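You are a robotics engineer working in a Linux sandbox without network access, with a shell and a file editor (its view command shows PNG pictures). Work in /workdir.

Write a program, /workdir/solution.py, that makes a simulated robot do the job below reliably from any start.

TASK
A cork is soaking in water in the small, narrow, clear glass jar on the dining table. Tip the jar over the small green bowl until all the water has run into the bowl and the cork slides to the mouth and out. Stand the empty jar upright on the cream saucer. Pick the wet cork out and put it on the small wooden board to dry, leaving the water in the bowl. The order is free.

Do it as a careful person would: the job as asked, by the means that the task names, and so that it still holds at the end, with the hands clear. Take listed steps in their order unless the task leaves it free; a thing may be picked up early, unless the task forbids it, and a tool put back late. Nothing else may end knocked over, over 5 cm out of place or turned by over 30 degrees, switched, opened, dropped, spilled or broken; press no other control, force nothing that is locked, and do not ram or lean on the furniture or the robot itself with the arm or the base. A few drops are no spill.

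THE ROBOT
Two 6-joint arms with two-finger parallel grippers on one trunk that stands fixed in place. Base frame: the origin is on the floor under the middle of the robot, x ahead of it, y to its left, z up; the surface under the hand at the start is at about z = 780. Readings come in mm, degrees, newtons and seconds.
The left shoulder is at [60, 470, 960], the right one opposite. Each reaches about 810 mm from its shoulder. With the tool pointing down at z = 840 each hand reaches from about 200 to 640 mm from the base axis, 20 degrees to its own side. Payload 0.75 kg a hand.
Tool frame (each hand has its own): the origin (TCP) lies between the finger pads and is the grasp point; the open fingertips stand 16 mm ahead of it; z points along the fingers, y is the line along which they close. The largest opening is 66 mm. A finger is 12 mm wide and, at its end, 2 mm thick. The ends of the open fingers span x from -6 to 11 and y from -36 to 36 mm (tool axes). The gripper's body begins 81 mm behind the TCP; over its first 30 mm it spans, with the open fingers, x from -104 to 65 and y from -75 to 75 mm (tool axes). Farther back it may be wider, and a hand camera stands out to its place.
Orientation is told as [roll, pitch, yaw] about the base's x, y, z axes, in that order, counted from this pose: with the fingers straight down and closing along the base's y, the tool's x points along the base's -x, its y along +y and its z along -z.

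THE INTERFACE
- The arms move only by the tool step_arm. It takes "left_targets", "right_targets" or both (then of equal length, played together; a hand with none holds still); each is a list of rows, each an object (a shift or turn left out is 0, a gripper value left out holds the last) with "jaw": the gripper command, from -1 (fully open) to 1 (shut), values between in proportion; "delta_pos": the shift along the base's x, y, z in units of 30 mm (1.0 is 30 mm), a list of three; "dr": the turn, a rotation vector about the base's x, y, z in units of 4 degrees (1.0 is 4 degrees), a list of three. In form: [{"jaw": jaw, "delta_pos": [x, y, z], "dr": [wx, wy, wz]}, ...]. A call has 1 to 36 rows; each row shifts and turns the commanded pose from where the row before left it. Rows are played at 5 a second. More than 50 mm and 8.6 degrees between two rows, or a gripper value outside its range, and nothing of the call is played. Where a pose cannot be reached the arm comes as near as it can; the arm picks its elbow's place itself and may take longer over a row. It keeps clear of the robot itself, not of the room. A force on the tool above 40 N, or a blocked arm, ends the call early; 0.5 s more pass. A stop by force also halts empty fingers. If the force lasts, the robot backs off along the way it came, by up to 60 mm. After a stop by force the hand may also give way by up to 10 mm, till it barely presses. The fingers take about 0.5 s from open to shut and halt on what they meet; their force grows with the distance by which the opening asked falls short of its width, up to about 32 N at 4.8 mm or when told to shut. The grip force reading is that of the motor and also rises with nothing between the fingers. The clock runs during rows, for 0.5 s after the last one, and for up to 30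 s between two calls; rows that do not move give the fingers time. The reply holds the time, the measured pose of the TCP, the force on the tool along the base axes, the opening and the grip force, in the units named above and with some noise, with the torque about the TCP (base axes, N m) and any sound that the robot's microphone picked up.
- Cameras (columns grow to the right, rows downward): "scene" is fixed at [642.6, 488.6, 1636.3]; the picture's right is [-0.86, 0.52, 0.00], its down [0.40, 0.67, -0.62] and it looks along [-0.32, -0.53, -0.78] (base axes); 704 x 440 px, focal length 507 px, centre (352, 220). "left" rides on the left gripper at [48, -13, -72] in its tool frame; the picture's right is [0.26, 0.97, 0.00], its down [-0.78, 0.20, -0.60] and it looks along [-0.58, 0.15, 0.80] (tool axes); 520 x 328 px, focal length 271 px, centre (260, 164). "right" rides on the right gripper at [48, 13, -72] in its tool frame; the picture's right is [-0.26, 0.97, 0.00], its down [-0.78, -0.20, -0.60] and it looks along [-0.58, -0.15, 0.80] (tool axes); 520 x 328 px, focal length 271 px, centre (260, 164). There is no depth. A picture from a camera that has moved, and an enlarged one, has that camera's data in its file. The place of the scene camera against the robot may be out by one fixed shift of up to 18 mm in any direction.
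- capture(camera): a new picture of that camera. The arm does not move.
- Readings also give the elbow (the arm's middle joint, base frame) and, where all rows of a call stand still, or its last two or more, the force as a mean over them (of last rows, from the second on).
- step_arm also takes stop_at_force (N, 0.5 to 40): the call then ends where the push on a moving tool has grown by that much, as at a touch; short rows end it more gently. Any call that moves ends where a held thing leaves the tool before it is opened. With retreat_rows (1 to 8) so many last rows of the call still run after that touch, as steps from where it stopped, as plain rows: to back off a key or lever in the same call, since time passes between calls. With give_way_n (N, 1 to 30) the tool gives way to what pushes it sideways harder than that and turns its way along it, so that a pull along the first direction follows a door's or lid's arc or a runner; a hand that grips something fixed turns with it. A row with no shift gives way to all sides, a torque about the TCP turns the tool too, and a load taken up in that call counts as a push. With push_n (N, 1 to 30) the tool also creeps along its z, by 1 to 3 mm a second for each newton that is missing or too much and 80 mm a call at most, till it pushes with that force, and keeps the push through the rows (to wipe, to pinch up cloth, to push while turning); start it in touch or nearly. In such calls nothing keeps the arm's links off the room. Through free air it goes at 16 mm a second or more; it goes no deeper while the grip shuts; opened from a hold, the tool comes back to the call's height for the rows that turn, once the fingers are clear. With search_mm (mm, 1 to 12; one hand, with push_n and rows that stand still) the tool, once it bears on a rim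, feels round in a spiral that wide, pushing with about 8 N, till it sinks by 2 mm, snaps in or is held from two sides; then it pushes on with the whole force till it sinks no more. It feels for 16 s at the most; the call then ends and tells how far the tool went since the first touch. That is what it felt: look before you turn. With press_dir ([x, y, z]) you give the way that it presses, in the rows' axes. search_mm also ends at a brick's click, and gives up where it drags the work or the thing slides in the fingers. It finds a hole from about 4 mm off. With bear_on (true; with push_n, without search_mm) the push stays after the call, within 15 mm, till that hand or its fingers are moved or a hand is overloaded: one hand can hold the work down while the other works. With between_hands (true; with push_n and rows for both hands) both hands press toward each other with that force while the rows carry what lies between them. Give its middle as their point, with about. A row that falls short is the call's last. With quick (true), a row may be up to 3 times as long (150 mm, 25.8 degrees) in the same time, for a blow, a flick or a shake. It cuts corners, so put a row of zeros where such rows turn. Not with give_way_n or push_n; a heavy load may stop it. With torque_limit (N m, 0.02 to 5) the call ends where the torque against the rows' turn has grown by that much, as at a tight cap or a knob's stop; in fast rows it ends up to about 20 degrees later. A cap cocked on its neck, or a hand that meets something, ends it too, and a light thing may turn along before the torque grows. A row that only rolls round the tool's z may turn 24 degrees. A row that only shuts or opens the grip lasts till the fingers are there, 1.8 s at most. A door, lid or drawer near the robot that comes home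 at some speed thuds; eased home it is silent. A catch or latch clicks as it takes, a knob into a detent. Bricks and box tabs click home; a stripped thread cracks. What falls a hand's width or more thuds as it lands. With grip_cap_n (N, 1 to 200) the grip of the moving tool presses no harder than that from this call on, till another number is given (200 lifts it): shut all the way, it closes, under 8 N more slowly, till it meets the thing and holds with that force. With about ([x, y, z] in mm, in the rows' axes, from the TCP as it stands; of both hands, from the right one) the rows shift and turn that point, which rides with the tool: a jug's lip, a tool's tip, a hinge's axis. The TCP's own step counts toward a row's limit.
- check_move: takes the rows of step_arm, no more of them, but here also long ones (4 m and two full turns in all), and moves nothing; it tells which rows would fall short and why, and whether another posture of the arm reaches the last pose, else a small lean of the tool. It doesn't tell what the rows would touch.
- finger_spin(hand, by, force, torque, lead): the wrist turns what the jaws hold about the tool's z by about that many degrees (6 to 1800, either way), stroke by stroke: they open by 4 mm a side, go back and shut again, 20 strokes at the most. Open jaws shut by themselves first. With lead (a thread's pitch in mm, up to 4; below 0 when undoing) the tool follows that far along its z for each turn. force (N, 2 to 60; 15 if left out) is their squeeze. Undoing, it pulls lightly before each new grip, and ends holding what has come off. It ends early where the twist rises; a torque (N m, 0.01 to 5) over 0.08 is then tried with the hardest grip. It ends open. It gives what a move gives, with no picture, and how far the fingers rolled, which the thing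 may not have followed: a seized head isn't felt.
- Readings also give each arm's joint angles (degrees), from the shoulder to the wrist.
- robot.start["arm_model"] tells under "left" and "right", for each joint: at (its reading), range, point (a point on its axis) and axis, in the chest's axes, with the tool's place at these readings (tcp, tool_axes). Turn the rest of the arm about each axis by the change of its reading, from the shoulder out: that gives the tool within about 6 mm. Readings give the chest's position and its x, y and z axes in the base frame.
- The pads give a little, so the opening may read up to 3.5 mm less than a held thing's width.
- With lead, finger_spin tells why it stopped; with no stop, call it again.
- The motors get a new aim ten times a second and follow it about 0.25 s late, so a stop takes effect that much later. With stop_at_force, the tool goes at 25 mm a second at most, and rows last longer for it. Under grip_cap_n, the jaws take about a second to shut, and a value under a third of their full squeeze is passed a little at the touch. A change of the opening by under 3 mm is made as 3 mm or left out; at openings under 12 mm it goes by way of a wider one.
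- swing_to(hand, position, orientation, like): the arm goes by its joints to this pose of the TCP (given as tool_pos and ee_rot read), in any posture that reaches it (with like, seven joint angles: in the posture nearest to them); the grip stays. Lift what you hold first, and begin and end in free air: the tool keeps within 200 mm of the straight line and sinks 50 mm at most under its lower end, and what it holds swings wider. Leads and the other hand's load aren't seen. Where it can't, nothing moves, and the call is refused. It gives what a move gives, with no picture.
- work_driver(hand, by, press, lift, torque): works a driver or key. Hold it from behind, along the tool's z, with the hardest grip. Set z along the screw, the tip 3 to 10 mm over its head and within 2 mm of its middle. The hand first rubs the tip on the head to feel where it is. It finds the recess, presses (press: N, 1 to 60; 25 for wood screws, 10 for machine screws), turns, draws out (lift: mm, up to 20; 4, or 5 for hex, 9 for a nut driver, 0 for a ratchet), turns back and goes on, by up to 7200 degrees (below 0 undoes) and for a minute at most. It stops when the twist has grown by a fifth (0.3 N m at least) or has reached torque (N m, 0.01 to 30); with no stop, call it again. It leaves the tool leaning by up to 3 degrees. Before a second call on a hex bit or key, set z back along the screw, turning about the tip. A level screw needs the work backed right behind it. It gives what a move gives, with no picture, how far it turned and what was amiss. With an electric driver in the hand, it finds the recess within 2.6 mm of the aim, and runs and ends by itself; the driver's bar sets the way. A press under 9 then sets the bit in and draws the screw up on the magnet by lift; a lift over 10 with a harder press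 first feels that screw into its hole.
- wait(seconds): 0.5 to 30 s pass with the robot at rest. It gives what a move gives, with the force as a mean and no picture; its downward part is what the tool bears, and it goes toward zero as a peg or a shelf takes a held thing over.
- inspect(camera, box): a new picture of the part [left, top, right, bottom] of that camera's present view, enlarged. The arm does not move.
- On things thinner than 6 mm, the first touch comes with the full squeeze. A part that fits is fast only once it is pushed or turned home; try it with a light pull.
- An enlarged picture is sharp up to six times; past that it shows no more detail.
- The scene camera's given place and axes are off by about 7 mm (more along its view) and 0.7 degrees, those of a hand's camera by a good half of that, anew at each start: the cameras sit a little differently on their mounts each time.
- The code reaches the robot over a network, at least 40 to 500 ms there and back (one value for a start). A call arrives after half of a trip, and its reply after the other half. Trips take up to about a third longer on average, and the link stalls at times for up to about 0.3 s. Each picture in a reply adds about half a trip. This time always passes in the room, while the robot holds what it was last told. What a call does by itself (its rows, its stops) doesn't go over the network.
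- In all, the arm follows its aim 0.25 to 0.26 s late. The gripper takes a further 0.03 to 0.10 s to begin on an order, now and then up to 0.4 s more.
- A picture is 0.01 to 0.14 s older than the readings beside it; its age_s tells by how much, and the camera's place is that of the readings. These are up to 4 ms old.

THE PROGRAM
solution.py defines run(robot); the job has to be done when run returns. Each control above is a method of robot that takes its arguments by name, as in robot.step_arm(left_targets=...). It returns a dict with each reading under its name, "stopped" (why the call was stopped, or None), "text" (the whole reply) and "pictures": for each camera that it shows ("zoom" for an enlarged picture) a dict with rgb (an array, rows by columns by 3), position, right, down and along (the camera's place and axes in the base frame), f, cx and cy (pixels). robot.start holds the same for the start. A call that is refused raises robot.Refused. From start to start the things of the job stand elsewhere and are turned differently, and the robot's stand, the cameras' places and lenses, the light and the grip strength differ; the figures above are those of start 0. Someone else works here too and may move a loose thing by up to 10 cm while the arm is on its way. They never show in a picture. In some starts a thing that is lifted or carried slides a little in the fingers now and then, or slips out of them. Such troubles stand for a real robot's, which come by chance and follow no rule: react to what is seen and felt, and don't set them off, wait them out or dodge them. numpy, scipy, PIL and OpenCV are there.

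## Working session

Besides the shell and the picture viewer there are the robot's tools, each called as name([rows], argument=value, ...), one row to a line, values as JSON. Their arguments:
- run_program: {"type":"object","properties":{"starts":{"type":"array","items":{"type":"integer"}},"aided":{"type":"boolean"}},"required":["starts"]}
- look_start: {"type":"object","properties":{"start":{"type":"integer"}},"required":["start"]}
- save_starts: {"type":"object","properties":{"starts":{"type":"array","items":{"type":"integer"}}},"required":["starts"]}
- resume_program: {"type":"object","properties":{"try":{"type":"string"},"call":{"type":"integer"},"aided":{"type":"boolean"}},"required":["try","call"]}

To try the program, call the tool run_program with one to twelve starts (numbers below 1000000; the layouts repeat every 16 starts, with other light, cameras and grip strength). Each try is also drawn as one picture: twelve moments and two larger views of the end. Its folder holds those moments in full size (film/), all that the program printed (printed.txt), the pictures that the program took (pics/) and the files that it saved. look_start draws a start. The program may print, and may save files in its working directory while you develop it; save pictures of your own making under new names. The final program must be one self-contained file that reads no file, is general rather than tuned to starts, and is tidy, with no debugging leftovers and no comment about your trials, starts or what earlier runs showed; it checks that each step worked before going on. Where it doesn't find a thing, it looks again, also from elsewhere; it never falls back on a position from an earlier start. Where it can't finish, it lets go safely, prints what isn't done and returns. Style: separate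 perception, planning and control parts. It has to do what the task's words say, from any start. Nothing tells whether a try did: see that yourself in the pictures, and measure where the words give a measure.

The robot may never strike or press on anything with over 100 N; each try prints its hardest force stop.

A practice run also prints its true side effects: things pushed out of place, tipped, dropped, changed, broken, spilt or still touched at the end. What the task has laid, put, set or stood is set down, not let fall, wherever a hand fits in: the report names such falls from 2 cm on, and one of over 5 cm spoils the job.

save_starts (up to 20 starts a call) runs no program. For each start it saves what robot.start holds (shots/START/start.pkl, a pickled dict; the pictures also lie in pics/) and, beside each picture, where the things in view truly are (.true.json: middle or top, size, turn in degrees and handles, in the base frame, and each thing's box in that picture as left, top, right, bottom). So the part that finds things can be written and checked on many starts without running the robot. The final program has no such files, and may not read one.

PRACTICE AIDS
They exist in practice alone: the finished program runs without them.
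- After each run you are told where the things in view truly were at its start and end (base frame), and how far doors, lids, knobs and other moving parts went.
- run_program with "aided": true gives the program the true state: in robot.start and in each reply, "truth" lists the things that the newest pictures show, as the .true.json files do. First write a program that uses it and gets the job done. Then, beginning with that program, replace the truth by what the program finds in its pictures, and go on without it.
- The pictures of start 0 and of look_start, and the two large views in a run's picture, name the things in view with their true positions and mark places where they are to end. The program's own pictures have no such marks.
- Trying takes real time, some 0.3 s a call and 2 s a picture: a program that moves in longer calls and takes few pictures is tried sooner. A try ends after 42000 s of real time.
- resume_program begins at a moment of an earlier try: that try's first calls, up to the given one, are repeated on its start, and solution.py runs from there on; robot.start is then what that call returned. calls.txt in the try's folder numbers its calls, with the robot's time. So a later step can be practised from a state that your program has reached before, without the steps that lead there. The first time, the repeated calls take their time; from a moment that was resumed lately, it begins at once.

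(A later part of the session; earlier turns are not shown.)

```bash
cd /workdir; ls; wc -l src/*; cat src/a_head.py src/b_see.py
```

```text
dev
pics
runs
shots
solution.py
src
start0
   87 src/a_head.py
  420 src/b_see.py
  216 src/c_plan.py
  183 src/d_control.py
  254 src/e_job.py
 1160 total
"""Empty a jar of water and a cork into a bowl, stand the jar on a saucer, put the cork on a board.

Lengths are in mm and angles in degrees, in the base frame unless said otherwise.
The arms' readings are off by several mm and degrees, differently in each posture, so every
grasp and set-down is steered by the hand's own camera from close to its final posture.
"""
from dataclasses import dataclass, replace

import cv2
import numpy as np
from scipy.optimize import least_squares
from scipy.spatial.transform import Rotation

TABLE_Z, TABLE_EDGE_X = 781.0, 260.0
JAR_RADIUS, JAR_HEIGHT, JAR_GRIP_HEIGHT = 26.0, 95.0, 65.0
BOWL_RADIUS, BOWL_HEIGHT, BOWL_FLOOR, BOWL_FLOOR_RADIUS = 70.0, 61.0, 5.0, 31.0
SAUCER_RADIUS, SAUCER_HEIGHT, SAUCER_FLOOR = 75.0, 17.0, 5.0
BOARD_SIDES, BOARD_HEIGHT = (160.0, 150.0), 20.0
CORK_RADIUS, CORK_LENGTH = 11.5, 40.0
FULL_OPENING = 66.0
WORK_AREA, WORK_RADIUS = np.array([300.0, 0.0, TABLE_Z]), 480.0
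MOVED_AT_MOST, SCENE_ERROR = 130.0, 70.0


class Trouble(Exception):
    """A step could not be done."""


# ======================================================================== geometry

UP = np.array([0.0, 0.0, 1.0])
FINGERS_DOWN = np.diag([-1.0, 1.0, -1.0])


def turn(axes, angles):
    return Rotation.from_euler(axes, angles, degrees=True).as_matrix()


def turn_by(vector):
    return Rotation.from_rotvec(vector, degrees=True).as_matrix()


def turn_between(first, second):
    """The rotation vector that takes one orientation to the other."""
    return Rotation.from_matrix(second @ first.T).as_rotvec(degrees=True)


def angle_between(first, second):
    return np.linalg.norm(turn_between(first, second))


def tool_axes(heading, dip, roll=0.0):
    """Fingers toward the heading and dipped below level, rolled about their own axis."""
    return turn("ZY", [heading, dip - 90]) @ FINGERS_DOWN @ turn("z", roll)


def heading_of(vector):
    return np.degrees(np.arctan2(vector[1], vector[0]))


def level(heading):
    return np.array([np.cos(np.radians(heading)), np.sin(np.radians(heading)), 0.0])


def apart(first, second):
    """Distance as seen from above."""
    return np.linalg.norm(np.asarray(first)[..., :2] - np.asarray(second)[..., :2], axis=-1)


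def at_height(point, z):
    return np.array([point[0], point[1], z], float)


def rings(profile, count=48):
    """Points on a solid of revolution, from its (radius, height) pairs."""
    angle = np.linspace(0, 2 * np.pi, count, endpoint=False)
    return np.vstack([np.c_[r * np.cos(angle), r * np.sin(angle), np.full(count, z)] for r, z in profile])


def lattice(xs, ys, zs):
    return np.array([[x, y, z] for x in xs for y in ys for z in zs], float)


def ramp(value, low, high):
    return np.clip((value - low) / (high - low), 0, 1)


# ======================================================================== perception

@dataclass
class View:
    """A picture with its camera. A hand camera's view may lean about the pivot, the TCP."""
    rgb: np.ndarray
    position: np.ndarray
    axes: np.ndarray
    focal: float
    centre: np.ndarray
    free: np.ndarray
    pivot: np.ndarray = None

    @staticmethod
    def of(picture, gains=1.0):
        rgb = np.asarray(picture["rgb"], np.float32) * gains
        u, _, v = np.linalg.svd(np.array([picture["right"], picture["down"], picture["along"]], float))
        return View(rgb, np.array(picture["position"], float), u @ v, picture["f"],
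                    np.array([picture["cx"], picture["cy"]]) - 0.5, np.ones(rgb.shape[:2], bool))

    def depth(self, points):
        return (points - self.position) @ self.axes[2]

    def project(self, points):
        local = (points - self.position) @ self.axes.T
        return local[..., :2] / np.maximum(local[..., 2:], 1.0) * self.focal + self.centre

    def scale(self, point):
        """Pixels for each mm at that point."""
        return self.focal / max(self.depth(point), 30.0)

    def leaned(self, lean):
        if self.pivot is None:
            return self
        rotation = turn_by([lean[0], lean[1], 0.0])
        return replace(self, position=self.pivot + rotation @ (self.position - self.pivot),
                       axes=self.axes @ rotation.T)

    def shows(self, pixels):
        height, width = self.free.shape
        inside = ((pixels > 2) & (pixels < [width - 3, height - 3])).all(-1)
        return inside & lookup(self.free, pixels)

    def cover(self, points):
        """The mask of the pixels within the convex outline of the points."""
        mask = np.zeros(self.free.shape, np.uint8)
        pixels = np.clip(self.project(points), -1e4, 1e4).round().astype(np.int32)
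        return cv2.fillConvexPoly(mask, cv2.convexHull(pixels), 1) > 0

    def limited_to(self, thing):
        within = self.leaned(thing.lean).cover(thing.points()).astype(np.uint8)
        return replace(self, free=self.free & (cv2.erode(within, np.ones((13, 13), np.uint8)) > 0))


def lookup(image, pixels):
    index = np.clip(pixels + 0.5, 0, [image.shape[1] - 1, image.shape[0] - 1]).astype(np.int32)
    return image[index[..., 1], index[..., 0]]


def interpolate(image, pixels):
    return cv2.remap(image, pixels.astype(np.float32), None, cv2.INTER_LINEAR, borderMode=cv2.BORDER_REPLICATE)


def blurred(image, sigma):
    return cv2.GaussianBlur(image, (0, 0), sigma)


def wider_than(image, width):
    """The image without its bright parts that are narrower than that many pixels."""
    disc = cv2.getStructuringElement(cv2.MORPH_ELLIPSE, (2 * int(width / 2) + 1,) * 2)
    return cv2.morphologyEx(image, cv2.MORPH_OPEN, disc)


def tints(view):
    """Log ratios of red and of blue to green, which hardly depend on the lighting."""
    log = np.log(blurred(view.rgb, 0.8) + 4)
    return log[..., 0] - log[..., 1], log[..., 2] - log[..., 1]


def white_balance(picture):
    """Gains for a camera's colours that give the cloth's beige stripes their usual tints."""
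    view = View.of(picture)
    red, blue = tints(view)
    least, most = cv2.erode(red, np.ones((11, 11))), cv2.dilate(red, np.ones((5, 5)))
    beige = (least < np.minimum(red - 0.2, 0)) & (most < red + 0.03) & (blue < -0.1) & (view.rgb[..., 1] > 50)
    if beige.sum() < 500:
        return 1.0
    return np.exp([0.15 - np.median(red[beige]), 0.0, -0.245 - np.median(blue[beige])], dtype=np.float32)


# Each field is high on its thing and falls by about 1 or more across the thing's outline.

def green_field(view, near):
    red, blue = tints(view)
    return ramp(-blue, 0.42, 0.66) * ramp(-red, -0.2, -0.05)


def cream_field(view, near):
    return np.log(blurred(view.rgb[..., 2], 0.7) + 10) / 0.4


def plank_field(view, near):
    """Redder than the cloth, without its stripes, and less red than the table."""
    red, _ = tints(view)
    unstriped = wider_than(red, 44 * view.scale(near))
    return (ramp(red, 0.19, 0.29) + ramp(unstriped, 0.08, 0.22)) / 2 * (1 - ramp(red, 0.45, 0.56))


def terracotta_field(view, near):
    return tints(view)[0] / 0.3


def cork_field(view, near):
    """Warmer than the water and the saucer, and not as green as the bowl."""
    red, blue = tints(view)
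    return ramp(red, -0.1, 0.1) * ramp(red - blue, 0.25, 0.65)


def stray_cork_field(view, near):
    """Redder than the cloth, wider than its fringes and narrower than the board."""
    reddish, scale = ramp(tints(view)[0], 0.19, 0.29), view.scale(near)
    return np.maximum(wider_than(reddish, 8 * scale) - wider_than(np.maximum(reddish, ~view.free), 40 * scale), 0)


def finger_field(view):
    """The fingers are darker or greyer than what lies behind them."""
    red, blue = tints(view)
    return np.clip(blue - red / 2, -0.35, 0.0) / 0.25 - np.log(blurred(view.rgb.mean(2), 0.7) + 40) / 0.5


def glass_field(view, near):
    """Dimming, in the mix of colours that best cancels the cloth's pattern around the place."""
    rgb = blurred(view.rgb, 0.8)
    around = view.cover(near + rings([(110, 0)], 12)) & view.free
    if around.sum() < 200:
        around = view.free
    slopes = np.vstack([cv2.Sobel(rgb, -1, dx, 1 - dx)[around][::3] for dx in (0, 1)]).astype(float)
    colour = np.median(rgb[around][::3], axis=0)
    weight = np.ones(len(slopes))
    for _ in range(3):
        mix = np.linalg.solve((slopes * weight[:, None]).T @ slopes + np.eye(3), colour)
        mix /= mix @ colour
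        left_over = np.abs(slopes @ mix)
        weight = 1 / (1 + (left_over / (3 * np.median(left_over) + 1e-9)) ** 2)
    return -np.log(np.maximum(rgb @ mix.astype(np.float32), 0.15)) / 0.1


@dataclass(frozen=True, eq=False)
class Shape:
    """Convex bodies about a thing's foot, one for each way it may look.

    The margin is the width compared across the outline. The doubts tell how far a fit may
    change the thing's height and the view's lean. The berth is kept when passing the thing.
    """
    name: str
    bodies: tuple
    field: object
    margin: float
    least_score: float
    yaws: tuple = (0.0,)
    height_doubt: float = 8.0
    lean_doubt: float = 2.5
    berth: float = 15.0
    ground_z: float = TABLE_Z
    support: "Shape" = None


JAR_BODY = rings([(JAR_RADIUS - 1, 0), (JAR_RADIUS, 3), (JAR_RADIUS, JAR_HEIGHT)])
BOWL_BODY = rings([(BOWL_RADIUS, BOWL_HEIGHT - 1), (68, 45), (59, 25), (43, 8), (30, 0)]) * [1.02, 0.97, 1]
BREAD_BOWL_BODY = rings([(140, 108), (138, 100), (112, 35), (85, 0)])
SAUCER_BODY = rings([(SAUCER_RADIUS, SAUCER_HEIGHT - 1), (45, 0)])
BOARD_BODY = lattice([-0.5, 0.5], [-0.5, 0.5], [0.1, 0.9]) * [*BOARD_SIDES, BOARD_HEIGHT]
STANDING_CORK = rings([(CORK_RADIUS, 0), (CORK_RADIUS, CORK_LENGTH - 1)], 24)
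CORK_TOP = STANDING_CORK[24:]
LYING_CORK = (STANDING_CORK - CORK_LENGTH / 2 * UP)[:, ::-1] + CORK_RADIUS * UP
LEANING_CORK = (STANDING_CORK - CORK_LENGTH / 2 * UP) @ turn("y", 58).T + (CORK_RADIUS + 9) * UP

JAR = Shape("jar", (JAR_BODY,), glass_field, 1.5, 0.6)
BOWL = Shape("bowl", (BOWL_BODY,), green_field, 5.0, 0.35, (0, 60, 120), lean_doubt=0.2)
BREAD_BOWL = Shape("bread bowl", (BREAD_BOWL_BODY,), terracotta_field, 10.0, 0.4, berth=30.0)
SAUCER = Shape("saucer", (SAUCER_BODY,), cream_field, 5.0, 0.5)
JAR_ON_SAUCER = replace(JAR, least_score=0.45, support=SAUCER)
BOARD = Shape("board", (BOARD_BODY,), plank_field, 8.0, 0.4, tuple(range(0, 180, 10)))
CORK_ON_CLOTH = Shape("cork", (LYING_CORK, STANDING_CORK), stray_cork_field, 2.5, 0.45,
                      tuple(range(0, 360, 15)), height_doubt=0.3, lean_doubt=0.05)
CORK_IN_BOWL = replace(CORK_ON_CLOTH, bodies=(LYING_CORK, STANDING_CORK, LEANING_CORK), field=cork_field,
                       least_score=0.5, height_doubt=5.0, ground_z=TABLE_Z + BOWL_FLOOR)
CORK_ON_BOARD = replace(CORK_ON_CLOTH, bodies=(LYING_CORK, STANDING_CORK, CORK_TOP), field=cream_field,
                        least_score=0.5, ground_z=TABLE_Z + BOARD_HEIGHT)


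@dataclass
class Sighting:
    """Where a thing's foot is, how well its outline matched, and how the view had to lean."""
    shape: Shape
    body: np.ndarray
    place: np.ndarray
    yaw: float = 0.0
    score: float = -1.0
    lean: tuple = (0.0, 0.0)

    @property
    def sure(self):
        return self.score >= self.shape.least_score

    @property
    def radius(self):
        return apart(self.body, 0 * UP).max()

    @property
    def height(self):
        return self.body[:, 2].max()

    def points(self):
        return self.body @ turn("z", self.yaw).T + self.place


def outline(view, points, count):
    """Evenly spread points on the outline of a convex body, with their outward image normals."""
    pixels = view.project(points)
    hull = cv2.convexHull(pixels.astype(np.float32), returnPoints=False)[:, 0]
    after = np.roll(hull, -1)
    edges = pixels[after] - pixels[hull]
    lengths = np.linalg.norm(edges, axis=1) + 1e-9
    ends = np.cumsum(lengths)
    along = (np.arange(count) + 0.5) / count * ends[-1]
    edge = np.searchsorted(ends, along)
    share = ((ends[edge] - along) / lengths[edge])[:, None]
    normals = edges[edge][:, ::-1] * [1, -1] / lengths[edge][:, None]
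    return points[hull[edge]] * share + points[after[edge]] * (1 - share), normals


def match(view, field, pixels, normals, margin):
    """The mean drop of the field across the visible part of an outline, from -1 to 1."""
    inner, outer = pixels - margin * normals, pixels + margin * normals
    seen = view.shows(pixels)
    drop = np.clip(lookup(field, inner) - lookup(field, outer), -1, 1)
    return (drop * seen).sum(-1) / np.maximum(seen.sum(-1), 0.55 * seen.shape[-1])


def search(view, field, shape, body, near, radius, has_room):
    """The best matching place and yaw on a grid around a place."""
    step = max(shape.margin, 0.7 / view.scale(near))
    cell = np.arange(-5.5, 6) * step
    offsets = lattice(cell, cell, [0])
    cells = np.arange(-np.ceil(radius / step / 12), np.ceil(radius / step / 12) + 1) * 12 * step
    margin = max(1.5, shape.margin * view.scale(near))
    field = blurred(field, margin / 3)
    best = Sighting(shape, body, near)
    for yaw in shape.yaws if np.ptp(body[:, 0]) > np.ptp(body[:, 1]) + 1 else (0.0,):
        turned = body @ turn("z", yaw).T
        for middle in near + lattice(cells, cells, [0]):
            within = (apart(middle + offsets, near) <= radius) & has_room(shape, middle + offsets)
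            if not within.any() or view.depth(middle + turned).min() < 20:
                continue
            points, normals = outline(view, middle + turned, 48)
            scores = match(view, field, view.project(points + offsets[within, None]), normals, margin)
            if scores.max() > best.score:
                best = Sighting(shape, body, middle + offsets[within][scores.argmax()], yaw, scores.max())
    return best


def edges_near(view, field, pixels, normals, reach):
    """Along each normal, the steepest drop of the field: its pixel, and a weight from 0 to 1."""
    steps = np.linspace(-reach, reach, 2 * int(2 * reach) + 1)
    profiles = interpolate(field, pixels[:, None] + steps[:, None] * normals[:, None])
    drops = -np.gradient(cv2.GaussianBlur(profiles, (9, 1), 1.5), steps, axis=1)
    pick = (np.minimum(drops, 1.0) * (1 - 0.5 * (steps / reach) ** 2) + 0.01 * drops).argmax(1)
    found = pixels + steps[pick, None] * normals
    return found, ramp(drops[np.arange(len(pick)), pick], 0.02, 0.2) * view.shows(found) * view.shows(pixels)


def refine(view, field, guess):
    """Fit place, yaw and the view's lean to the edges along the outline."""
    shape = guess.shape
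    start = np.r_[guess.place, guess.yaw, guess.lean]
    doubt = np.array([30, 30, 0.3 if view.pivot is None else shape.height_doubt, 40, *[shape.lean_doubt] * 2])
    margin = max(1.5, shape.margin * view.scale(guess.place))
    state = start
    for reach in (2 * margin + 3, margin + 2, margin / 2 + 2, 2.5):
        leaned, rotation = view.leaned(state[4:]), turn("z", state[3])
        points, normals = outline(leaned, guess.body @ rotation.T + state[:3], 120)
        found, weight = edges_near(view, field, leaned.project(points), normals, reach)
        body = (points - state[:3]) @ rotation

        def misfit(x):
            pixels = view.leaned(x[4:]).project(body @ turn("z", x[3]).T + x[:3])
            miss = ((pixels - found) * normals).sum(1) / (reach / 3)
            return np.r_[weight * miss / np.sqrt(1 + miss ** 2) * 0.8, (x - start) / doubt]

        state = least_squares(misfit, state, x_scale=doubt, max_nfev=12).x
    fitted = replace(guess, place=state[:3], yaw=state[3], lean=state[4:])
    leaned = view.leaned(fitted.lean)
    points, normals = outline(leaned, fitted.points(), 120)
    return replace(fitted, score=match(view, field, leaned.project(points), normals, margin))


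def find(view, shape, near, radius, has_room=lambda shape, places: True):
    """The best sighting of the shape within the radius, whatever its score."""
    if shape.support:
        view = view.limited_to(find(view, shape.support, at_height(near, TABLE_Z), radius + SAUCER_RADIUS))
    if shape.field is glass_field:
        view = replace(view, free=view.free & (tints(view)[0] < 0.4) & (green_field(view, near) < 0.5))
    field = shape.field(view, near).astype(np.float32)
    guesses = [search(view, field, shape, body, near, radius, has_room) for body in shape.bodies]
    return max((refine(view, field, guess) if guess.score > 0 else guess for guess in guesses),
               key=lambda seen: seen.score)


def share(view, field, points):
    """Of the visible pixels within the points' outline, the part where a field is high."""
    within = view.cover(points) & view.free
    return (field(view, points.mean(0))[within] > 0.6).sum() / max(within.sum(), 1)


def held_jar_slide(view):
    """How far the upright jar has plainly slid down in the fingers."""
    foot = view.pivot - JAR_GRIP_HEIGHT * UP
    jar = max((find(view, JAR, foot - slide * UP, 12) for slide in range(-12, 40, 4)), key=lambda seen: seen.score)
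    return foot[2] - jar.place[2] if jar.score > 0.75 else 0.0


class Scene:
    """Where the things stand: roughly by the scene camera, then better by the hands' cameras."""

    def __init__(self, picture):
        self.gains, self.shift, self.things = white_balance(picture), np.zeros(3), {}
        for shape in (BOWL, BREAD_BOWL, SAUCER, BOARD):
            seen = self.survey(picture, shape)
            if seen.sure or shape is not BREAD_BOWL:
                self.things[shape] = seen

    def __getitem__(self, shape):
        return self.things[shape]

    def __iter__(self):
        return iter(self.things.values())

    def survey(self, picture, shape):
        """The things of the job are within reach. The bread bowl matters as far as it is near the bowl."""
        view = View.of(picture, self.gains)
        view.position += self.shift
        return find(view, shape, self[BOWL].place if shape is BREAD_BOWL else WORK_AREA, WORK_RADIUS, self.has_room)

    def has_room(self, shape, places):
        """Tells for each place whether the shape could stand there: on the table, and not within another thing."""
        radius = apart(shape.bodies[0], 0 * UP).max()
        room = places[:, 0] > TABLE_EDGE_X + radius / 2
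        for thing in self:
            if thing.shape not in (shape, shape.support) and shape is not thing.shape.support:
                half_width = np.ptp(thing.body[:, :2], axis=0).min() / 2
                room &= apart(places, thing.place) > max(radius, half_width) + min(radius, half_width) / 3
        return room

    def note(self, seen):
        """Take a hand's sighting. The first one tells by how much the scene camera is out."""
        if not self.shift.any() and seen.shape in self.things:
            error = (seen.place - self[seen.shape].place) * [1, 1, 0]
            self.shift = error * (np.linalg.norm(error) < SCENE_ERROR)
            self.things = {thing.shape: replace(thing, place=thing.place + self.shift) for thing in self}
        self.things[seen.shape] = seen


# One finger's visible edge in tool axes, y counted from its pad: back, tip, tip, back.
FINGER_EDGE = np.array([[25.1, 28.8, -57.0], [11.3, -0.2, 11.9], [1.4, -0.4, 11.2], [-23.2, 6.4, -57.0]])


def finger_edges(opening):
    edge = FINGER_EDGE + [0, opening / 2, 0]
    return [edge * [1, side, 1] for side in (-1, 1)]


def without_fingers(view, axes, opening):
    """The mask of the pixels that the fingers do not hide."""
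    hidden = np.zeros(view.free.shape, np.uint8)
    for edge in finger_edges(opening):
        far_corner = np.array([edge[3, 0], 3 * edge[0, 1], edge[3, 2]])
        hidden |= view.cover(np.vstack([edge, far_corner]) @ axes.T + view.pivot)
    return cv2.dilate(hidden, np.ones((13, 13), np.uint8)) == 0


def mount_shift(view, field, axes, opening):
    """How far the camera truly sits from its given place, in tool axes."""
    points, tangents = [], []
    for side, edge in zip((1, -1), finger_edges(opening)):
        for start, end, first, last in ((1, 0, 0.02, 0.3), (1, 2, 0.15, 0.85), (2, 3, 0.02, 0.3)):
            points.append(edge[start] + np.linspace(first, last, 14)[:, None] * (edge[end] - edge[start]))
            tangents.append(np.tile((edge[end] - edge[start]) * side * np.sign(end - start), (14, 1)))
    points = np.vstack(points) @ axes.T + view.pivot
    tangents = view.project(points + 0.01 * np.vstack(tangents) @ axes.T) - view.project(points)
    normals = tangents[:, ::-1] * [1, -1] / np.linalg.norm(tangents, axis=1)[:, None]
    across = np.arange(-10.0, 10.1, 1.0)
    shifts = lattice(across, across, np.arange(-21.0, 21.1, 1.5)) @ view.axes
    shift = shifts[match(view, blurred(field, 1.0), view.project(points - shifts[:, None]), normals, 3.0).argmax()]
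    for reach in (5.0, 3.0):
        found, weight = edges_near(view, field, view.project(points - shift), normals, reach)
        shift = least_squares(lambda x: weight * ((view.project(points - x) - found) * normals).sum(1),
                              shift, loss="cauchy").x
    return axes.T @ shift


class HandCamera:
    """Turns a hand's pictures into views. The open fingers in them tell how the camera sits on its mount."""

    def __init__(self, picture, position, axes, opening):
        view = View.of(picture)
        self.place, self.axes = axes.T @ (view.position - position), view.axes @ axes
        self.gains, self.shift, self.finger_fields = white_balance(picture), np.zeros(3), []
        self.view(picture, opening)

    def view(self, picture, opening):
        view = View.of(picture, self.gains)
        axes = view.axes.T @ self.axes
        view.pivot = view.position - axes @ self.place
        if opening > FULL_OPENING - 2 and len(self.finger_fields) < 6:
            self.finger_fields.append(finger_field(view))
            self.shift = mount_shift(view, np.mean(self.finger_fields, axis=0), axes, FULL_OPENING)
        view.position = view.position + axes @ self.shift
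        view.free = without_fingers(view, axes, opening)
        return view
```

```bash
cd /workdir; cat src/c_plan.py src/d_control.py
```

```text
# ======================================================================== planning

class Kinematics:
    """One six-joint arm in closed form. The bend is the sign of the wrist's pitch."""
    LEVEL = tool_axes(0, 0)

    def __init__(self, start, side):
        model = start["arm_model"][side]
        point = np.array(model["point"])
        upper_arm, outward = point[3] - point[1], level(heading_of(model["tcp"] - point[1]))
        self.shoulder = point[1] + start["chest position"]
        self.upper = np.linalg.norm(upper_arm)
        self.fore = np.linalg.norm(point[5] - point[3])
        self.hand = np.linalg.norm(model["tcp"] - point[5])
        self.crank = np.degrees(np.arctan2(upper_arm @ outward, upper_arm[2])) - model["at"][1]
        self.mirror = -np.sign(model["axis"][0][2])
        self.signs = np.array([-self.mirror, 1, 1, -self.mirror, 1, -self.mirror])
        self.limits = np.delete(model["range"], 2, axis=0)

    def bearing(self, place):
        return heading_of(place - self.shoulder)

    def wrist(self, position, axes):
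        return position - self.hand * axes[:, 2] - self.shoulder

    def spare_reach(self, position, axes):
        return self.upper + self.fore - np.linalg.norm(self.wrist(position, axes))

    def joints(self, position, axes, bend):
        """The joint angles for a pose, or for the nearest one when it is too far."""
        wrist = self.wrist(position, axes)
        span = np.linalg.norm(wrist)
        yaw, chord = heading_of(wrist), np.degrees(np.arccos(wrist[2] / span))
        at_shoulder, at_wrist = (np.degrees(np.arccos(np.clip((a * a + span ** 2 - b * b) / (2 * a * span), -1, 1)))
                                 for a, b in ((self.upper, self.fore), (self.fore, self.upper)))
        rest = turn("ZY", [yaw, chord + at_wrist - 90]).T @ axes @ self.LEVEL.T
        wrist_angles = np.degrees([np.arctan2(bend * rest[1, 0], -bend * rest[2, 0]),
                                   bend * np.arccos(np.clip(rest[0, 0], -1, 1)),
                                   np.arctan2(bend * rest[0, 1], bend * rest[0, 2])])
        arm_angles = [yaw, chord - at_shoulder - self.crank, at_shoulder + at_wrist + self.crank]
        return np.r_[arm_angles, wrist_angles] * self.signs

    def pose(self, joints):
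        q = joints * self.signs
        upper, fore = turn("ZY", [q[0], q[1] + self.crank - 90]), turn("ZY", [q[0], q[1] + q[2] - 90])
        axes = fore @ turn("XYX", q[3:]) @ self.LEVEL
        return self.shoulder + self.upper * upper[:, 0] + self.fore * fore[:, 0] + self.hand * axes[:, 2], axes

    def slack(self, position, axes, bend):
        """How far a pose is from joint limits, a straight wrist and a stretched elbow; below 0 is out of reach."""
        joints = self.joints(position, axes, bend)
        return min((joints - self.limits[:, 0]).min(), (self.limits[:, 1] - joints).min(),
                   abs(joints[4]) - 5, (self.spare_reach(position, axes) - 3) / 3)

    def paced(self, postures, slowness=1):
        """Postures for the rows after the first. A nearly straight elbow reads its friction as force: go slowly."""
        rows = []
        for before, after in zip(postures, postures[1:]):
            elbow_step = max(1.5, (min(before[2], after[2]) - self.crank) / 10)
            count = slowness * (1 + int(max(abs(after[2] - before[2]) / elbow_step, abs(after - before).max() / 12)))
            rows.extend(np.linspace(before, after, count + 1)[1:])
        return rows


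JAR_BEND, CORK_BEND = -1, 1
JAR_DIP, LIP_SETBACK = 35.0, 16.0
SWERVES = (20, 25, 30, 15, 35, 12, 40, 50)
STAND_OFF, STAND_OFF_HEIGHT = 132.0, 55.0
FINGERTIP = 16.0
CORK_OPENING, SNUG_OPENING = 40.0, 29.0
EASY_SPARE_REACH, EASY_SLACK, CLEARANCE = 32.0, 9.0, 18.0

GRIPPER_BODY = np.vstack([lattice([-25, 25], np.linspace(-75, 75, 7), [-81, -111]),
                          lattice([-95, -60], [-24, 0, 24], [-81]), lattice([-104], [-24, 0, 24], [-102, -111]),
                          lattice([45, 65], [-30, 0, 30], [-66, -81, -111])])
JAR_IN_HAND = tool_axes(0, JAR_DIP, 180)


def held_jar(radius=JAR_RADIUS, low=0.0, high=JAR_HEIGHT):
    """Points on the gripped jar, in tool axes."""
    return (rings([(radius, z) for z in np.linspace(low, high, 5)], 16) - JAR_GRIP_HEIGHT * UP) @ JAR_IN_HAND


def hand_points(opening):
    """Points on the fingers' backs and the gripper's body, in tool axes."""
    fingers = [lattice(np.interp(z, [-57, FINGERTIP], [24, 6]) * np.array([-1, 1]),
                       (opening / 2 + np.interp(z, [-57, FINGERTIP], [29, 2])) * np.array([-1, 1]), [z])
               for z in np.linspace(FINGERTIP, -57, 6)]
    return np.vstack(fingers + [GRIPPER_BODY])


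def headroom(points, things):
    """The least height of the points over the table and the things with their berths."""
    ground = np.full(len(points), TABLE_Z)
    for thing in things:
        outside = apart(points, thing.place) - thing.radius - thing.shape.berth
        ground = np.maximum(ground, np.interp(outside, [0, 25], [max(thing.place[2], TABLE_Z) + thing.height, TABLE_Z]))
    return (points[:, 2] - ground).min()


def drawn_in(kin, position, axes, most):
    """The position, brought nearer to the shoulder till the elbow is well bent."""
    back = np.clip(EASY_SPARE_REACH - kin.spare_reach(position, axes), 0, most)
    return position - back * level(heading_of(kin.wrist(position, axes)))


def straight(start, end, speed):
    """Poses, one for each row, that ease along a straight line. The speed is in mm for a row."""
    shift, twist = end[0] - start[0], turn_between(start[1], end[1])
    count = int(np.ceil(max(np.linalg.norm(shift), 5 * np.linalg.norm(twist), 1.0) / speed))
    shares = np.sin(np.arange(1, count + 1) / count * np.pi / 2) ** 2
    return [(start[0] + part * shift, turn_by(part * twist) @ start[1]) for part in shares]


def route(kin, start, end, points, things, speed):
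    """A straight way if the points (tool axes) keep clear of the things on it, else one up, across and down."""
    line = straight(start, end, 8.0)
    lack = max(CLEARANCE - headroom(points @ axes.T + position, things) for position, axes in line)
    raised = [(drawn_in(kin, position + lack * UP, axes, 10.0), axes) for position, axes in (start, end)]
    stops = [start, *raised, end] if lack > 3 else [start, end]
    return [pose for first, second in zip(stops, stops[1:]) for pose in straight(first, second, speed)]


def jar_axes(kin, place, swerve, dip=JAR_DIP, roll=0.0):
    """The side grip, camera uppermost. The swerve from the shoulder's bearing keeps the wrist bent."""
    return tool_axes(kin.bearing(place) + swerve, dip, 180 + roll)


def upright_jar_pose(kin, foot, height, things):
    """The hand's pose that much over its grip on a jar standing at the foot."""
    position = foot + JAR_GRIP_HEIGHT * UP

    def merit(swerve):
        axes = jar_axes(kin, foot, swerve)
        slack = min(kin.slack(position + lift * UP, axes, JAR_BEND) for lift in (0, 100))
        return min(slack, headroom(hand_points(FULL_OPENING) @ axes.T + position, things) - 5, EASY_SLACK)

    axes = jar_axes(kin, foot, max(SWERVES, key=merit))
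    return drawn_in(kin, position + height * UP, axes, max(0.0, height - 60)), axes


def pour_pose(kin, scene, swerve, roll, last_dip):
    """The lowest safe pose at that roll.

    The jar starts beside the bowl. As it tips, its lip moves to short of the middle, since the cork flies onward.
    """
    bowl, dip = scene[BOWL], np.interp(roll, [60, 175], [JAR_DIP, last_dip])
    axes = jar_axes(kin, bowl.place, swerve, dip, roll)
    jar_up = axes @ JAR_IN_HAND[2]
    tilt = np.arccos(min(1.0, jar_up[2]))
    flow = level(heading_of(jar_axes(kin, bowl.place, swerve, dip, max(roll, 60)) @ JAR_IN_HAND[2]))
    lip = (JAR_HEIGHT - JAR_GRIP_HEIGHT) * jar_up + JAR_RADIUS * (flow * np.cos(tilt) - UP * np.sin(tilt))
    beside = bowl.place - STAND_OFF * level(heading_of(axes[:, 2]) - 50)
    over = drawn_in(kin, bowl.place - LIP_SETBACK * flow - lip + 90 * UP, axes, 12.0)
    position = at_height(beside + (over - beside) * ramp(np.degrees(tilt), 10, 68),
                         TABLE_Z + JAR_GRIP_HEIGHT + STAND_OFF_HEIGHT)
    points = np.vstack([hand_points(2 * JAR_RADIUS), held_jar()]) @ axes.T + position
    return position + max(0.0, CLEARANCE + 4 - headroom(points, scene)) * UP, axes


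def pour_path(kin, scene, last_dip):
    """Poses, one for each row, that turn the jar mouth down: slowly while the water and the cork leave."""
    def merit(swerve):
        poses = [pour_pose(kin, scene, swerve, roll, last_dip) for roll in np.linspace(0, 175, 12)]
        slack = min(kin.slack(*pose, JAR_BEND) for pose in poses)
        return slack > 0, min(slack, EASY_SLACK) - max(position[2] for position, _ in poses) // 10

    swerve = max(SWERVES, key=merit)
    if not merit(swerve)[0]:
        raise Trouble("the bowl is out of reach for pouring")
    rolls = np.r_[np.arange(0, 70, 5), np.arange(70, 176, 2.5)]
    return [pour_pose(kin, scene, swerve, roll, last_dip) for roll in rolls]


def steep_axes(kin, place, heading):
    """Fingers down with the tool's x against the heading, tilted away from the shoulder as the reach needs."""
    for tilt in range(0, 45, 3):
        axes = turn_by(level(kin.bearing(place) - 90) * tilt) @ tool_axes(heading, 90)
        if min(kin.slack(place + lift * UP, axes, CORK_BEND) for lift in (20, 60)) > EASY_SLACK:
            break
    return axes


def overhead_pose(kin, place, height, axes=None, least_back=0.0):
    """A pose that much higher than the place and pointing at it, drawn back so that the fingers do not hide it."""
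    axes = steep_axes(kin, place, kin.bearing(place)) if axes is None else axes
    back = level(heading_of(axes[:, 0])) * max(least_back, 0.4 * (height - 60))
    position = place + height * axes[:, 2] / axes[2, 2] + back
    return drawn_in(kin, position, axes, max(0.0, height - 80)), axes


def cork_axes(kin, cork, heading):
    """The fingers close across a lying cork; of its two ends, the one nearer to the heading is taken."""
    if cork.radius > CORK_LENGTH / 2 - 3:
        heading += (cork.yaw - heading + 90) % 180 - 90
    return steep_axes(kin, cork.place, heading)


def cork_grip_point(cork, axes, bowl):
    """The hand points at the cork's middle and goes as deep as keeps the fingertips clear.

    Near the bowl's wall it shifts a little inward, and minds the wall's slope.
    """
    point, in_bowl = cork.points().mean(0), cork.shape is CORK_IN_BOWL
    if in_bowl:
        for way in level(heading_of(axes[:, 0])), level(heading_of(axes[:, 1])):
            point = point + way * np.interp((bowl.place - point) @ way, [-21, -13, 13, 21], [-3.5, 0, 0, 3.5])
    for depth in np.arange(15.0, -40.0, -0.5):
        tips = point + depth * axes[:, 2] + hand_points(SNUG_OPENING)[:4] @ axes.T
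        heights = tips[:, 2] - cork.shape.ground_z
        wall = np.maximum(apart(tips, bowl.place) - BOWL_FLOOR_RADIUS, 0) * in_bowl
        if heights.mean() > 5 and (heights - wall).min() > 1:
            break
    return point + depth * axes[:, 2]


# ======================================================================== control

JOINT_PLAY = np.array([0.07, 1.0, 0.36, 0.0, 0.0, 0.0])
SINKING_FRICTION, TOUCH, MOST_LAG = 6.0, 3.0, 14.0


class Arm:
    """One arm with its gripper and camera.

    Each joint is aimed past its goal: by its play in the way it is going, to overcome friction,
    and by a trim that is learned from where the last free move ended.
    """

    def __init__(self, robot, side):
        self.robot, self.side = robot, side
        self.kin = Kinematics(robot.start, side)
        self.read(robot.start)
        self.aim = self.goal = self.pose
        self.way, self.trim = np.zeros(6), np.zeros(6)
        self.jaw = -1.0
        self.held_width = self.load = self.taken_at = self.last_held_at = None
        self.camera = HandCamera(robot.start["pictures"][side], self.position, self.axes, self.opening)

    @property
    def pose(self):
        return self.position, self.axes

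    @property
    def joints(self):
        return self.kin.joints(*self.pose, self.bend)

    @property
    def holding(self):
        return self.held_width is not None

    def read(self, reply):
        self.position = np.array(reply[f"{self.side}_tool_pos"], float)
        self.axes = turn("xyz", reply[f"{self.side}_ee_rot"]) @ FINGERS_DOWN
        self.opening = reply[f"{self.side}_gripper_width"]
        self.push = reply[f"{self.side}_wrist_force"][2]
        self.bend = 1 if reply[f"{self.side}_joint angles"][5] >= 0 else -1

    def view(self):
        return self.camera.view(self.robot.capture(camera=self.side)["pictures"][self.side], self.opening)

    # ---------------------------------------------------------------- moving

    def rows_along(self, postures):
        rows, passed = [], self.joints
        for joints in postures:
            moving = np.abs(joints - passed) > 0.1
            self.way = np.where(moving, np.sign(joints - passed), self.way)
            passed = np.where(moving, joints, passed)
            aim = self.kin.pose(joints + self.trim + self.way * JOINT_PLAY)
            shift, twist = aim[0] - self.aim[0], turn_between(self.aim[1], aim[1])
            count = 1 + int(max(np.linalg.norm(shift) / 49, np.linalg.norm(twist) / 8.5))
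            rows += [{"jaw": self.jaw, "delta_pos": list(shift / count / 30), "dr": list(twist / count / 4)}] * count
            self.aim = aim
        return rows + [{"jaw": self.jaw}]

    def play(self, rows, **options):
        """Tells whether all the rows were played."""
        for first in range(0, len(rows), 36):
            reply = self.robot.step_arm(**{f"{self.side}_targets": rows[first:first + 36]}, **options)
            self.read(reply)
            if reply["stopped"]:
                self.aim = self.pose
                self.read(self.robot.step_arm(**{f"{self.side}_targets": [{"jaw": self.jaw}] * 5}))
            if self.holding:
                self.last_held_at = self.position
                if self.opening < self.held_width - 6:
                    self.held_width = None
                    raise Trouble(f"the {self.side} hand lost its hold")
            if reply["stopped"]:
                return False
        return True

    def follow(self, poses, in_free_air=True):
        """Tells whether the arm got through. In free air a stop is put down to friction, and it goes on slowly."""
        if min(self.kin.slack(*pose, self.bend) for pose in poses) < -1:
            raise Trouble(f"the {self.side} arm cannot reach that far")
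        postures = [self.kin.joints(*pose, self.bend) for pose in poses]
        self.goal = poses[-1]
        for slowness in (1, 2, 3) if in_free_air else (1,):
            if self.play(self.rows_along(self.kin.paced([self.joints] + postures, slowness))):
                self.trim += np.clip(postures[-1] - self.joints, -2, 2) * in_free_air
                return True
            postures = postures[np.linalg.norm(np.array(postures) - self.joints, axis=1).argmin():]
        if in_free_air:
            raise Trouble(f"the {self.side} arm is blocked")
        return False

    def move(self, position, axes, speed=28.0):
        self.follow(straight(self.pose, (position, axes), speed))

    def rise(self, z):
        if self.position[2] < z - 8:
            self.move(drawn_in(self.kin, at_height(self.position, z), self.axes, 10.0), self.axes, 16.0)

    def travel(self, position, axes, bend, things):
        """Go to a pose clear of the things, by way of the joints if the wrist has to bend the other way."""
        if bend != self.bend:
            self.rise(TABLE_Z + 240)
            self.swing(at_height(position, max(position[2], TABLE_Z + 240)), axes, bend)
        self.rise(position[2] - 50)
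        if np.linalg.norm(position - self.position) + angle_between(self.axes, axes) > 12:
            points = np.vstack([hand_points(self.opening)] + [self.load] * self.holding)
            self.follow(route(self.kin, self.pose, (position, axes), points, things, 16.0 if self.holding else 28.0))

    def swing(self, position, axes, bend):
        joints, before = self.kin.joints(position, axes, bend), self.joints
        angles = Rotation.from_matrix(axes @ FINGERS_DOWN).as_euler("xyz", degrees=True)
        try:
            reply = self.robot.swing_to(hand=self.side, position=list(position), orientation=list(angles),
                                        like=list(np.insert(joints, 2, 0.0)))
        except self.robot.Refused as refusal:
            raise Trouble(f"the {self.side} arm cannot swing there ({refusal})") from refusal
        self.read(reply)
        if reply["stopped"] or self.bend != bend:
            self.aim = self.pose
            raise Trouble(f"the {self.side} arm did not finish its swing")
        self.aim = self.goal = position, axes
        self.way = np.sign(joints - before)
        self.trim = joints - self.joints - self.way * JOINT_PLAY

    def descend(self, position, axes, way=-UP):
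        """Line up over the goal, then go straight down to it that way."""
        for _ in range(3):
            ahead = position - self.position
            if np.linalg.norm(np.cross(ahead, way)) < 2.5 and angle_between(self.axes, axes) < 3:
                break
            self.move(position - way * max(0.0, ahead @ way - 3), axes)
        if not self.follow(straight(self.pose, (position, axes), 9.0), in_free_air=False):
            raise Trouble(f"the {self.side} hand met something on its way down")

    def touch_down(self, lowest_z, way=-UP):
        """Tells whether the hand, sinking in short steps, met a push beyond its friction. If so, it eases off."""
        position, axes = self.goal
        pushes = [self.push]
        while self.position[2] > lowest_z + 1.5:
            step = way / -way[2] * min(4.0, self.position[2] - lowest_z)
            through = self.follow([(position + step / 2, axes), (position + step, axes)], in_free_air=False)
            position = position + step
            lag, friction = self.position[2] - position[2], max(SINKING_FRICTION, np.median(pushes))
            if not through or lag > MOST_LAG or lag > 2 and self.push > friction + TOUCH:
                self.follow([(position + lag * way / way[2], axes)], in_free_air=False)
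                return True
            pushes.append(self.push)
        return False

    # ---------------------------------------------------------------- the gripper

    def open(self, opening=FULL_OPENING):
        self.held_width, jaw = None, 1 - 2 * opening / FULL_OPENING
        if jaw != self.jaw:
            self.jaw = jaw
            self.play([{"jaw": jaw}] * 3)

    def grip(self, thing, width, force):
        """Shut the fingers on a thing of that width."""
        self.jaw = 1.0
        self.play([{"jaw": self.jaw}] * 3, grip_cap_n=force)
        if not width - 8 < self.opening < width + 4:
            raise Trouble(f"the {self.side} hand missed its grip")
        self.held_width, self.taken_at = self.opening, self.pose
        self.load = (thing.points() - self.position) @ self.axes

    def let_go(self, opening):
        """Open if shut, and draw the fingers out backward and up."""
        if self.jaw == 1.0:
            self.open(opening)
        if self.position[2] < TABLE_Z + 120:
            self.move(self.position - 45 * self.axes[:, 2] + 15 * UP, self.axes, 12.0)
        self.rise(TABLE_Z + 170)

    def set_down(self, position, axes, opening):
        """Lower what is held till it rests, which should be near that pose, and let go."""
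        self.descend(at_height(position, min(self.position[2], position[2] + 18)), axes)
        if not self.touch_down(position[2] - 25):
            raise Trouble(f"nothing was felt under the {self.side} hand")
        self.let_go(opening)
```

```bash
cd /workdir; cat src/e_job.py
```

```text
# ======================================================================== the job

LOOKOUT_HEIGHT = 200.0
FIRST_LIFT, MOST_SLIDE, MOST_REGRIPS = 30.0, 13.0, 4
LAST_DIPS = (6.0, -5.0, -12.0)


class Hand:
    """What both hands' steps share. Each step looks before it acts, checks the outcome and can be begun again."""
    bend = opening = rest_height = None

    def __init__(self, robot, side, scene):
        self.robot, self.arm, self.scene = robot, Arm(robot, side), scene

    def pose_over(self, place, height):
        raise NotImplementedError

    def go(self, position, axes):
        self.arm.travel(position, axes, self.bend, self.scene)

    def lookouts(self, shape, near, height):
        """Places and heights to look from: over the place, where the scene camera points to, then all around."""
        yield near, height
        if height < LOOKOUT_HEIGHT - 30:
            yield near, LOOKOUT_HEIGHT
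        if shape in self.scene.things:
            seen = self.scene.survey(self.robot.capture(camera="scene")["pictures"]["scene"], shape)
            if seen.sure:
                yield seen.place, LOOKOUT_HEIGHT
        for radius in (90, 220):
            for heading in range(0, 360, 60):
                place = near + radius * level(heading)
                if place[0] > TABLE_EDGE_X:
                    yield place, LOOKOUT_HEIGHT

    def seek(self, shape, near, first_height):
        for place, height in self.lookouts(shape, near, first_height):
            pose = self.pose_over(place, height)
            if self.arm.kin.slack(*pose, self.bend) > 0:
                self.go(*pose)
                seen = find(self.arm.view(), shape, place, MOVED_AT_MOST, self.scene.has_room)
                if seen.sure:
                    return seen
        raise Trouble(f"the {shape.name} was not found")

    def approach(self, shape, near, heights):
        """Come down over a thing, looking at each height, and start over if it has moved."""
        for _ in range(4):
            seen = self.seek(shape, at_height(near, TABLE_Z), heights[0])
            for height in heights[1:]:
                self.arm.move(*self.pose_over(seen.place, height))
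                closer = find(self.arm.view(), shape, seen.place, MOVED_AT_MOST)
                if not closer.sure or apart(closer.place, seen.place) > 25:
                    near = closer.place if closer.sure else seen.place
                    break
                seen = closer
            else:
                return seen
        raise Trouble(f"the {shape.name} could not be kept in sight")

    def visit(self, shape, heights):
        """Approach the bowl, the saucer or the board, and note where it is."""
        self.scene.note(self.approach(shape, self.scene[shape].place, heights))
        return self.scene[shape]

    def put_back(self, slide=0.0):
        """Set down what the hand holds where it was taken."""
        position, axes = self.arm.taken_at
        self.go(at_height(position, max(self.arm.position[2], position[2] + FIRST_LIFT)), axes)
        self.arm.set_down(position + slide * UP, axes, self.opening)

    def clear(self):
        """Take the hand out of the way, empty."""
        arm = self.arm
        if arm.holding:
            self.put_back()
        arm.let_go(self.opening)
        rest = at_height(arm.kin.shoulder + 440 * level(-12 * arm.kin.mirror), TABLE_Z)
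        self.go(*self.pose_over(rest, self.rest_height))


class JarHand(Hand):
    bend, opening, rest_height = JAR_BEND, FULL_OPENING, 200.0

    def __init__(self, robot, side, scene):
        super().__init__(robot, side, scene)
        self.pours = self.regrips = 0

    def pose_over(self, place, height):
        return upright_jar_pose(self.arm.kin, place, height, self.scene)

    def check_hold(self, view):
        """A jar that has slid far down in the fingers is put back, to be gripped anew."""
        slide = held_jar_slide(view)
        if slide > MOST_SLIDE and self.regrips < MOST_REGRIPS:
            self.regrips += 1
            self.put_back(slide)
            raise Trouble("the jar slid in the fingers")

    def hold_jar(self):
        arm = self.arm
        if not arm.holding:
            arm.let_go(self.opening)
            near = arm.last_held_at
            if near is None:
                near = (self.visit(BOWL, (150,)).place + self.scene[SAUCER].place) / 2
            on_saucer = apart(near, self.scene[SAUCER].place) < SAUCER_RADIUS
            jar = self.approach(JAR_ON_SAUCER if on_saucer else JAR, near, (180, 105, 60))
            arm.descend(*self.pose_over(jar.place, 0))
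            arm.grip(jar, 2 * JAR_RADIUS, 30)
            arm.rise(arm.position[2] + FIRST_LIFT)
            self.check_hold(arm.view())
        arm.rise(arm.taken_at[0][2] + FIRST_LIFT)

    def face_bowl(self, last_dip):
        """Bring the jar beside the bowl, see that the bowl is where it was, and give the path for the pour."""
        for _ in range(4):
            before = self.scene[BOWL].place
            self.go(*pour_path(self.arm.kin, self.scene, last_dip)[0])
            view = self.arm.view()
            self.check_hold(view)
            bowl = find(view, BOWL, before, MOVED_AT_MOST)
            if not bowl.sure:
                self.visit(BOWL, (120,))
            else:
                self.scene.note(bowl)
            if apart(self.scene[BOWL].place, before) < 20:
                return pour_path(self.arm.kin, self.scene, last_dip)
        raise Trouble("the bowl could not be kept in sight")

    def cork_in_jar(self):
        """Look through the jar with the saucer behind it."""
        self.visit(SAUCER, (50,))
        view = self.arm.view()
        return share(view, cork_field, held_jar(JAR_RADIUS - 5, 5, 40) @ self.arm.axes.T + view.pivot) > 0.18

    def empty_jar(self):
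        self.hold_jar()
        while not self.pours or self.cork_in_jar():
            if self.pours == len(LAST_DIPS):
                raise Trouble("the cork does not leave the jar")
            path = self.face_bowl(LAST_DIPS[self.pours])
            self.go(*path[0])
            self.arm.follow(path + path[-1:] * 9)
            self.pours += 1
            self.arm.follow([(position + 6 * UP, axes) for position, axes in path[:14:-3] + path[14::-1]])

    def stand_jar(self):
        self.hold_jar()
        floor = self.visit(SAUCER, (50, 45)).place + SAUCER_FLOOR * UP
        self.arm.set_down(*self.pose_over(floor, 0), self.opening)
        jar = find(self.arm.view(), JAR_ON_SAUCER, floor, 40)
        if not jar.sure or apart(jar.place, floor) > 25:
            raise Trouble("the jar is not seen standing in the middle of the saucer")
        self.scene.note(jar)


class CorkHand(Hand):
    bend, opening, rest_height = CORK_BEND, CORK_OPENING, 260.0

    def __init__(self, robot, side, scene):
        super().__init__(robot, side, scene)
        self.grip_height = None

    def pose_over(self, place, height):
        """A held cork keeps the orientation in which it lay, and is carried low: look from farther back."""
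        if self.arm.holding:
            return overhead_pose(self.arm.kin, place, height, self.arm.taken_at[1], 70.0)
        return overhead_pose(self.arm.kin, place, height)

    def cork_in_bowl(self):
        """Glare on the water may hide the cork, so a second look is taken from another side."""
        arm = self.arm
        floor = at_height(self.visit(BOWL, (190, 125)).place, CORK_IN_BOWL.ground_z)
        cork = find(arm.view(), CORK_IN_BOWL, floor, 50)
        if not cork.sure:
            axes = steep_axes(arm.kin, floor, arm.kin.bearing(floor) - 60)
            arm.move(*overhead_pose(arm.kin, floor, 120, axes))
            cork = find(arm.view(), CORK_IN_BOWL, floor, 50)
        return cork

    def cork_on_board(self):
        board = self.visit(BOARD, (190,))
        top = at_height(board.place, CORK_ON_BOARD.ground_z)
        return find(self.arm.view().limited_to(board), CORK_ON_BOARD, top, 70)

    def locate_cork(self):
        """In the bowl, else on the board, else on the cloth around where it was lost."""
        on_board, in_bowl = self.cork_on_board(), self.cork_in_bowl()
        if in_bowl.sure or on_board.sure:
            return in_bowl if in_bowl.sure else on_board
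        near = self.scene[BOWL].place if self.arm.last_held_at is None else self.arm.last_held_at
        return self.seek(CORK_ON_CLOTH, at_height(near, TABLE_Z), LOOKOUT_HEIGHT)

    def take(self, cork):
        """Turn the hand to the cork and look twice more. Narrow the fingers around it before the last few mm."""
        arm, ground_z = self.arm, cork.shape.ground_z
        axes = cork_axes(arm.kin, cork, arm.kin.bearing(cork.place))
        for height in (80, 33):
            foot = at_height(cork.place, ground_z)
            arm.move(*overhead_pose(arm.kin, foot, cork.height + height, axes))
            shape = cork.shape if height > 50 else replace(cork.shape, bodies=(cork.body,))
            closer = find(arm.view(), shape, foot, 40)
            if not closer.sure or apart(closer.place, cork.place) > 25:
                raise Trouble("the cork could not be kept in sight")
            cork = replace(closer, shape=cork.shape)
            axes = cork_axes(arm.kin, cork, heading_of(-axes[:, 0]))
            arm.open(self.opening)
        point, way = cork_grip_point(cork, axes, self.scene[BOWL]), axes[:, 2]
        arm.descend(point - 20 * way, axes, way)
        arm.touch_down(point[2] + 8, way)
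        arm.open(SNUG_OPENING)
        arm.touch_down(point[2], way)
        arm.grip(cork, 2 * CORK_RADIUS, 15)
        self.grip_height = arm.position[2] - ground_z

    def dry_cork(self):
        arm = self.arm
        if not arm.holding:
            arm.let_go(self.opening)
            arm.open()
            self.take(self.locate_cork())
        arm.rise(TABLE_Z + 105)
        top = at_height(self.visit(BOARD, (100,)).place, CORK_ON_BOARD.ground_z)
        arm.set_down(top + self.grip_height * UP, arm.taken_at[1], self.opening)
        arm.open()
        if not self.cork_on_board().sure:
            raise Trouble("the cork is not seen on the board")


def attempt(step, tries):
    """Tells whether the step worked in that many tries."""
    for _ in range(tries):
        try:
            step()
            return True
        except Trouble as trouble:
            print(f"Trouble: {trouble}.")
    return False


def run(robot):
    scene = Scene(robot.start["pictures"]["scene"])
    left, right = JarHand(robot, "left", scene), CorkHand(robot, "right", scene)
    attempt(right.clear, 2)
    done = {"pour the water and the cork into the bowl": attempt(left.empty_jar, 9),
            "stand the jar on the saucer": attempt(left.stand_jar, 5),
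            "clear the left hand": attempt(left.clear, 2),
            "put the cork on the board": left.pours > 0 and attempt(right.dry_cork, 7),
            "clear the right hand": attempt(right.clear, 2)}
    for step, worked in done.items():
        print(f"{'Done' if worked else 'NOT DONE'}: {step}.")
```

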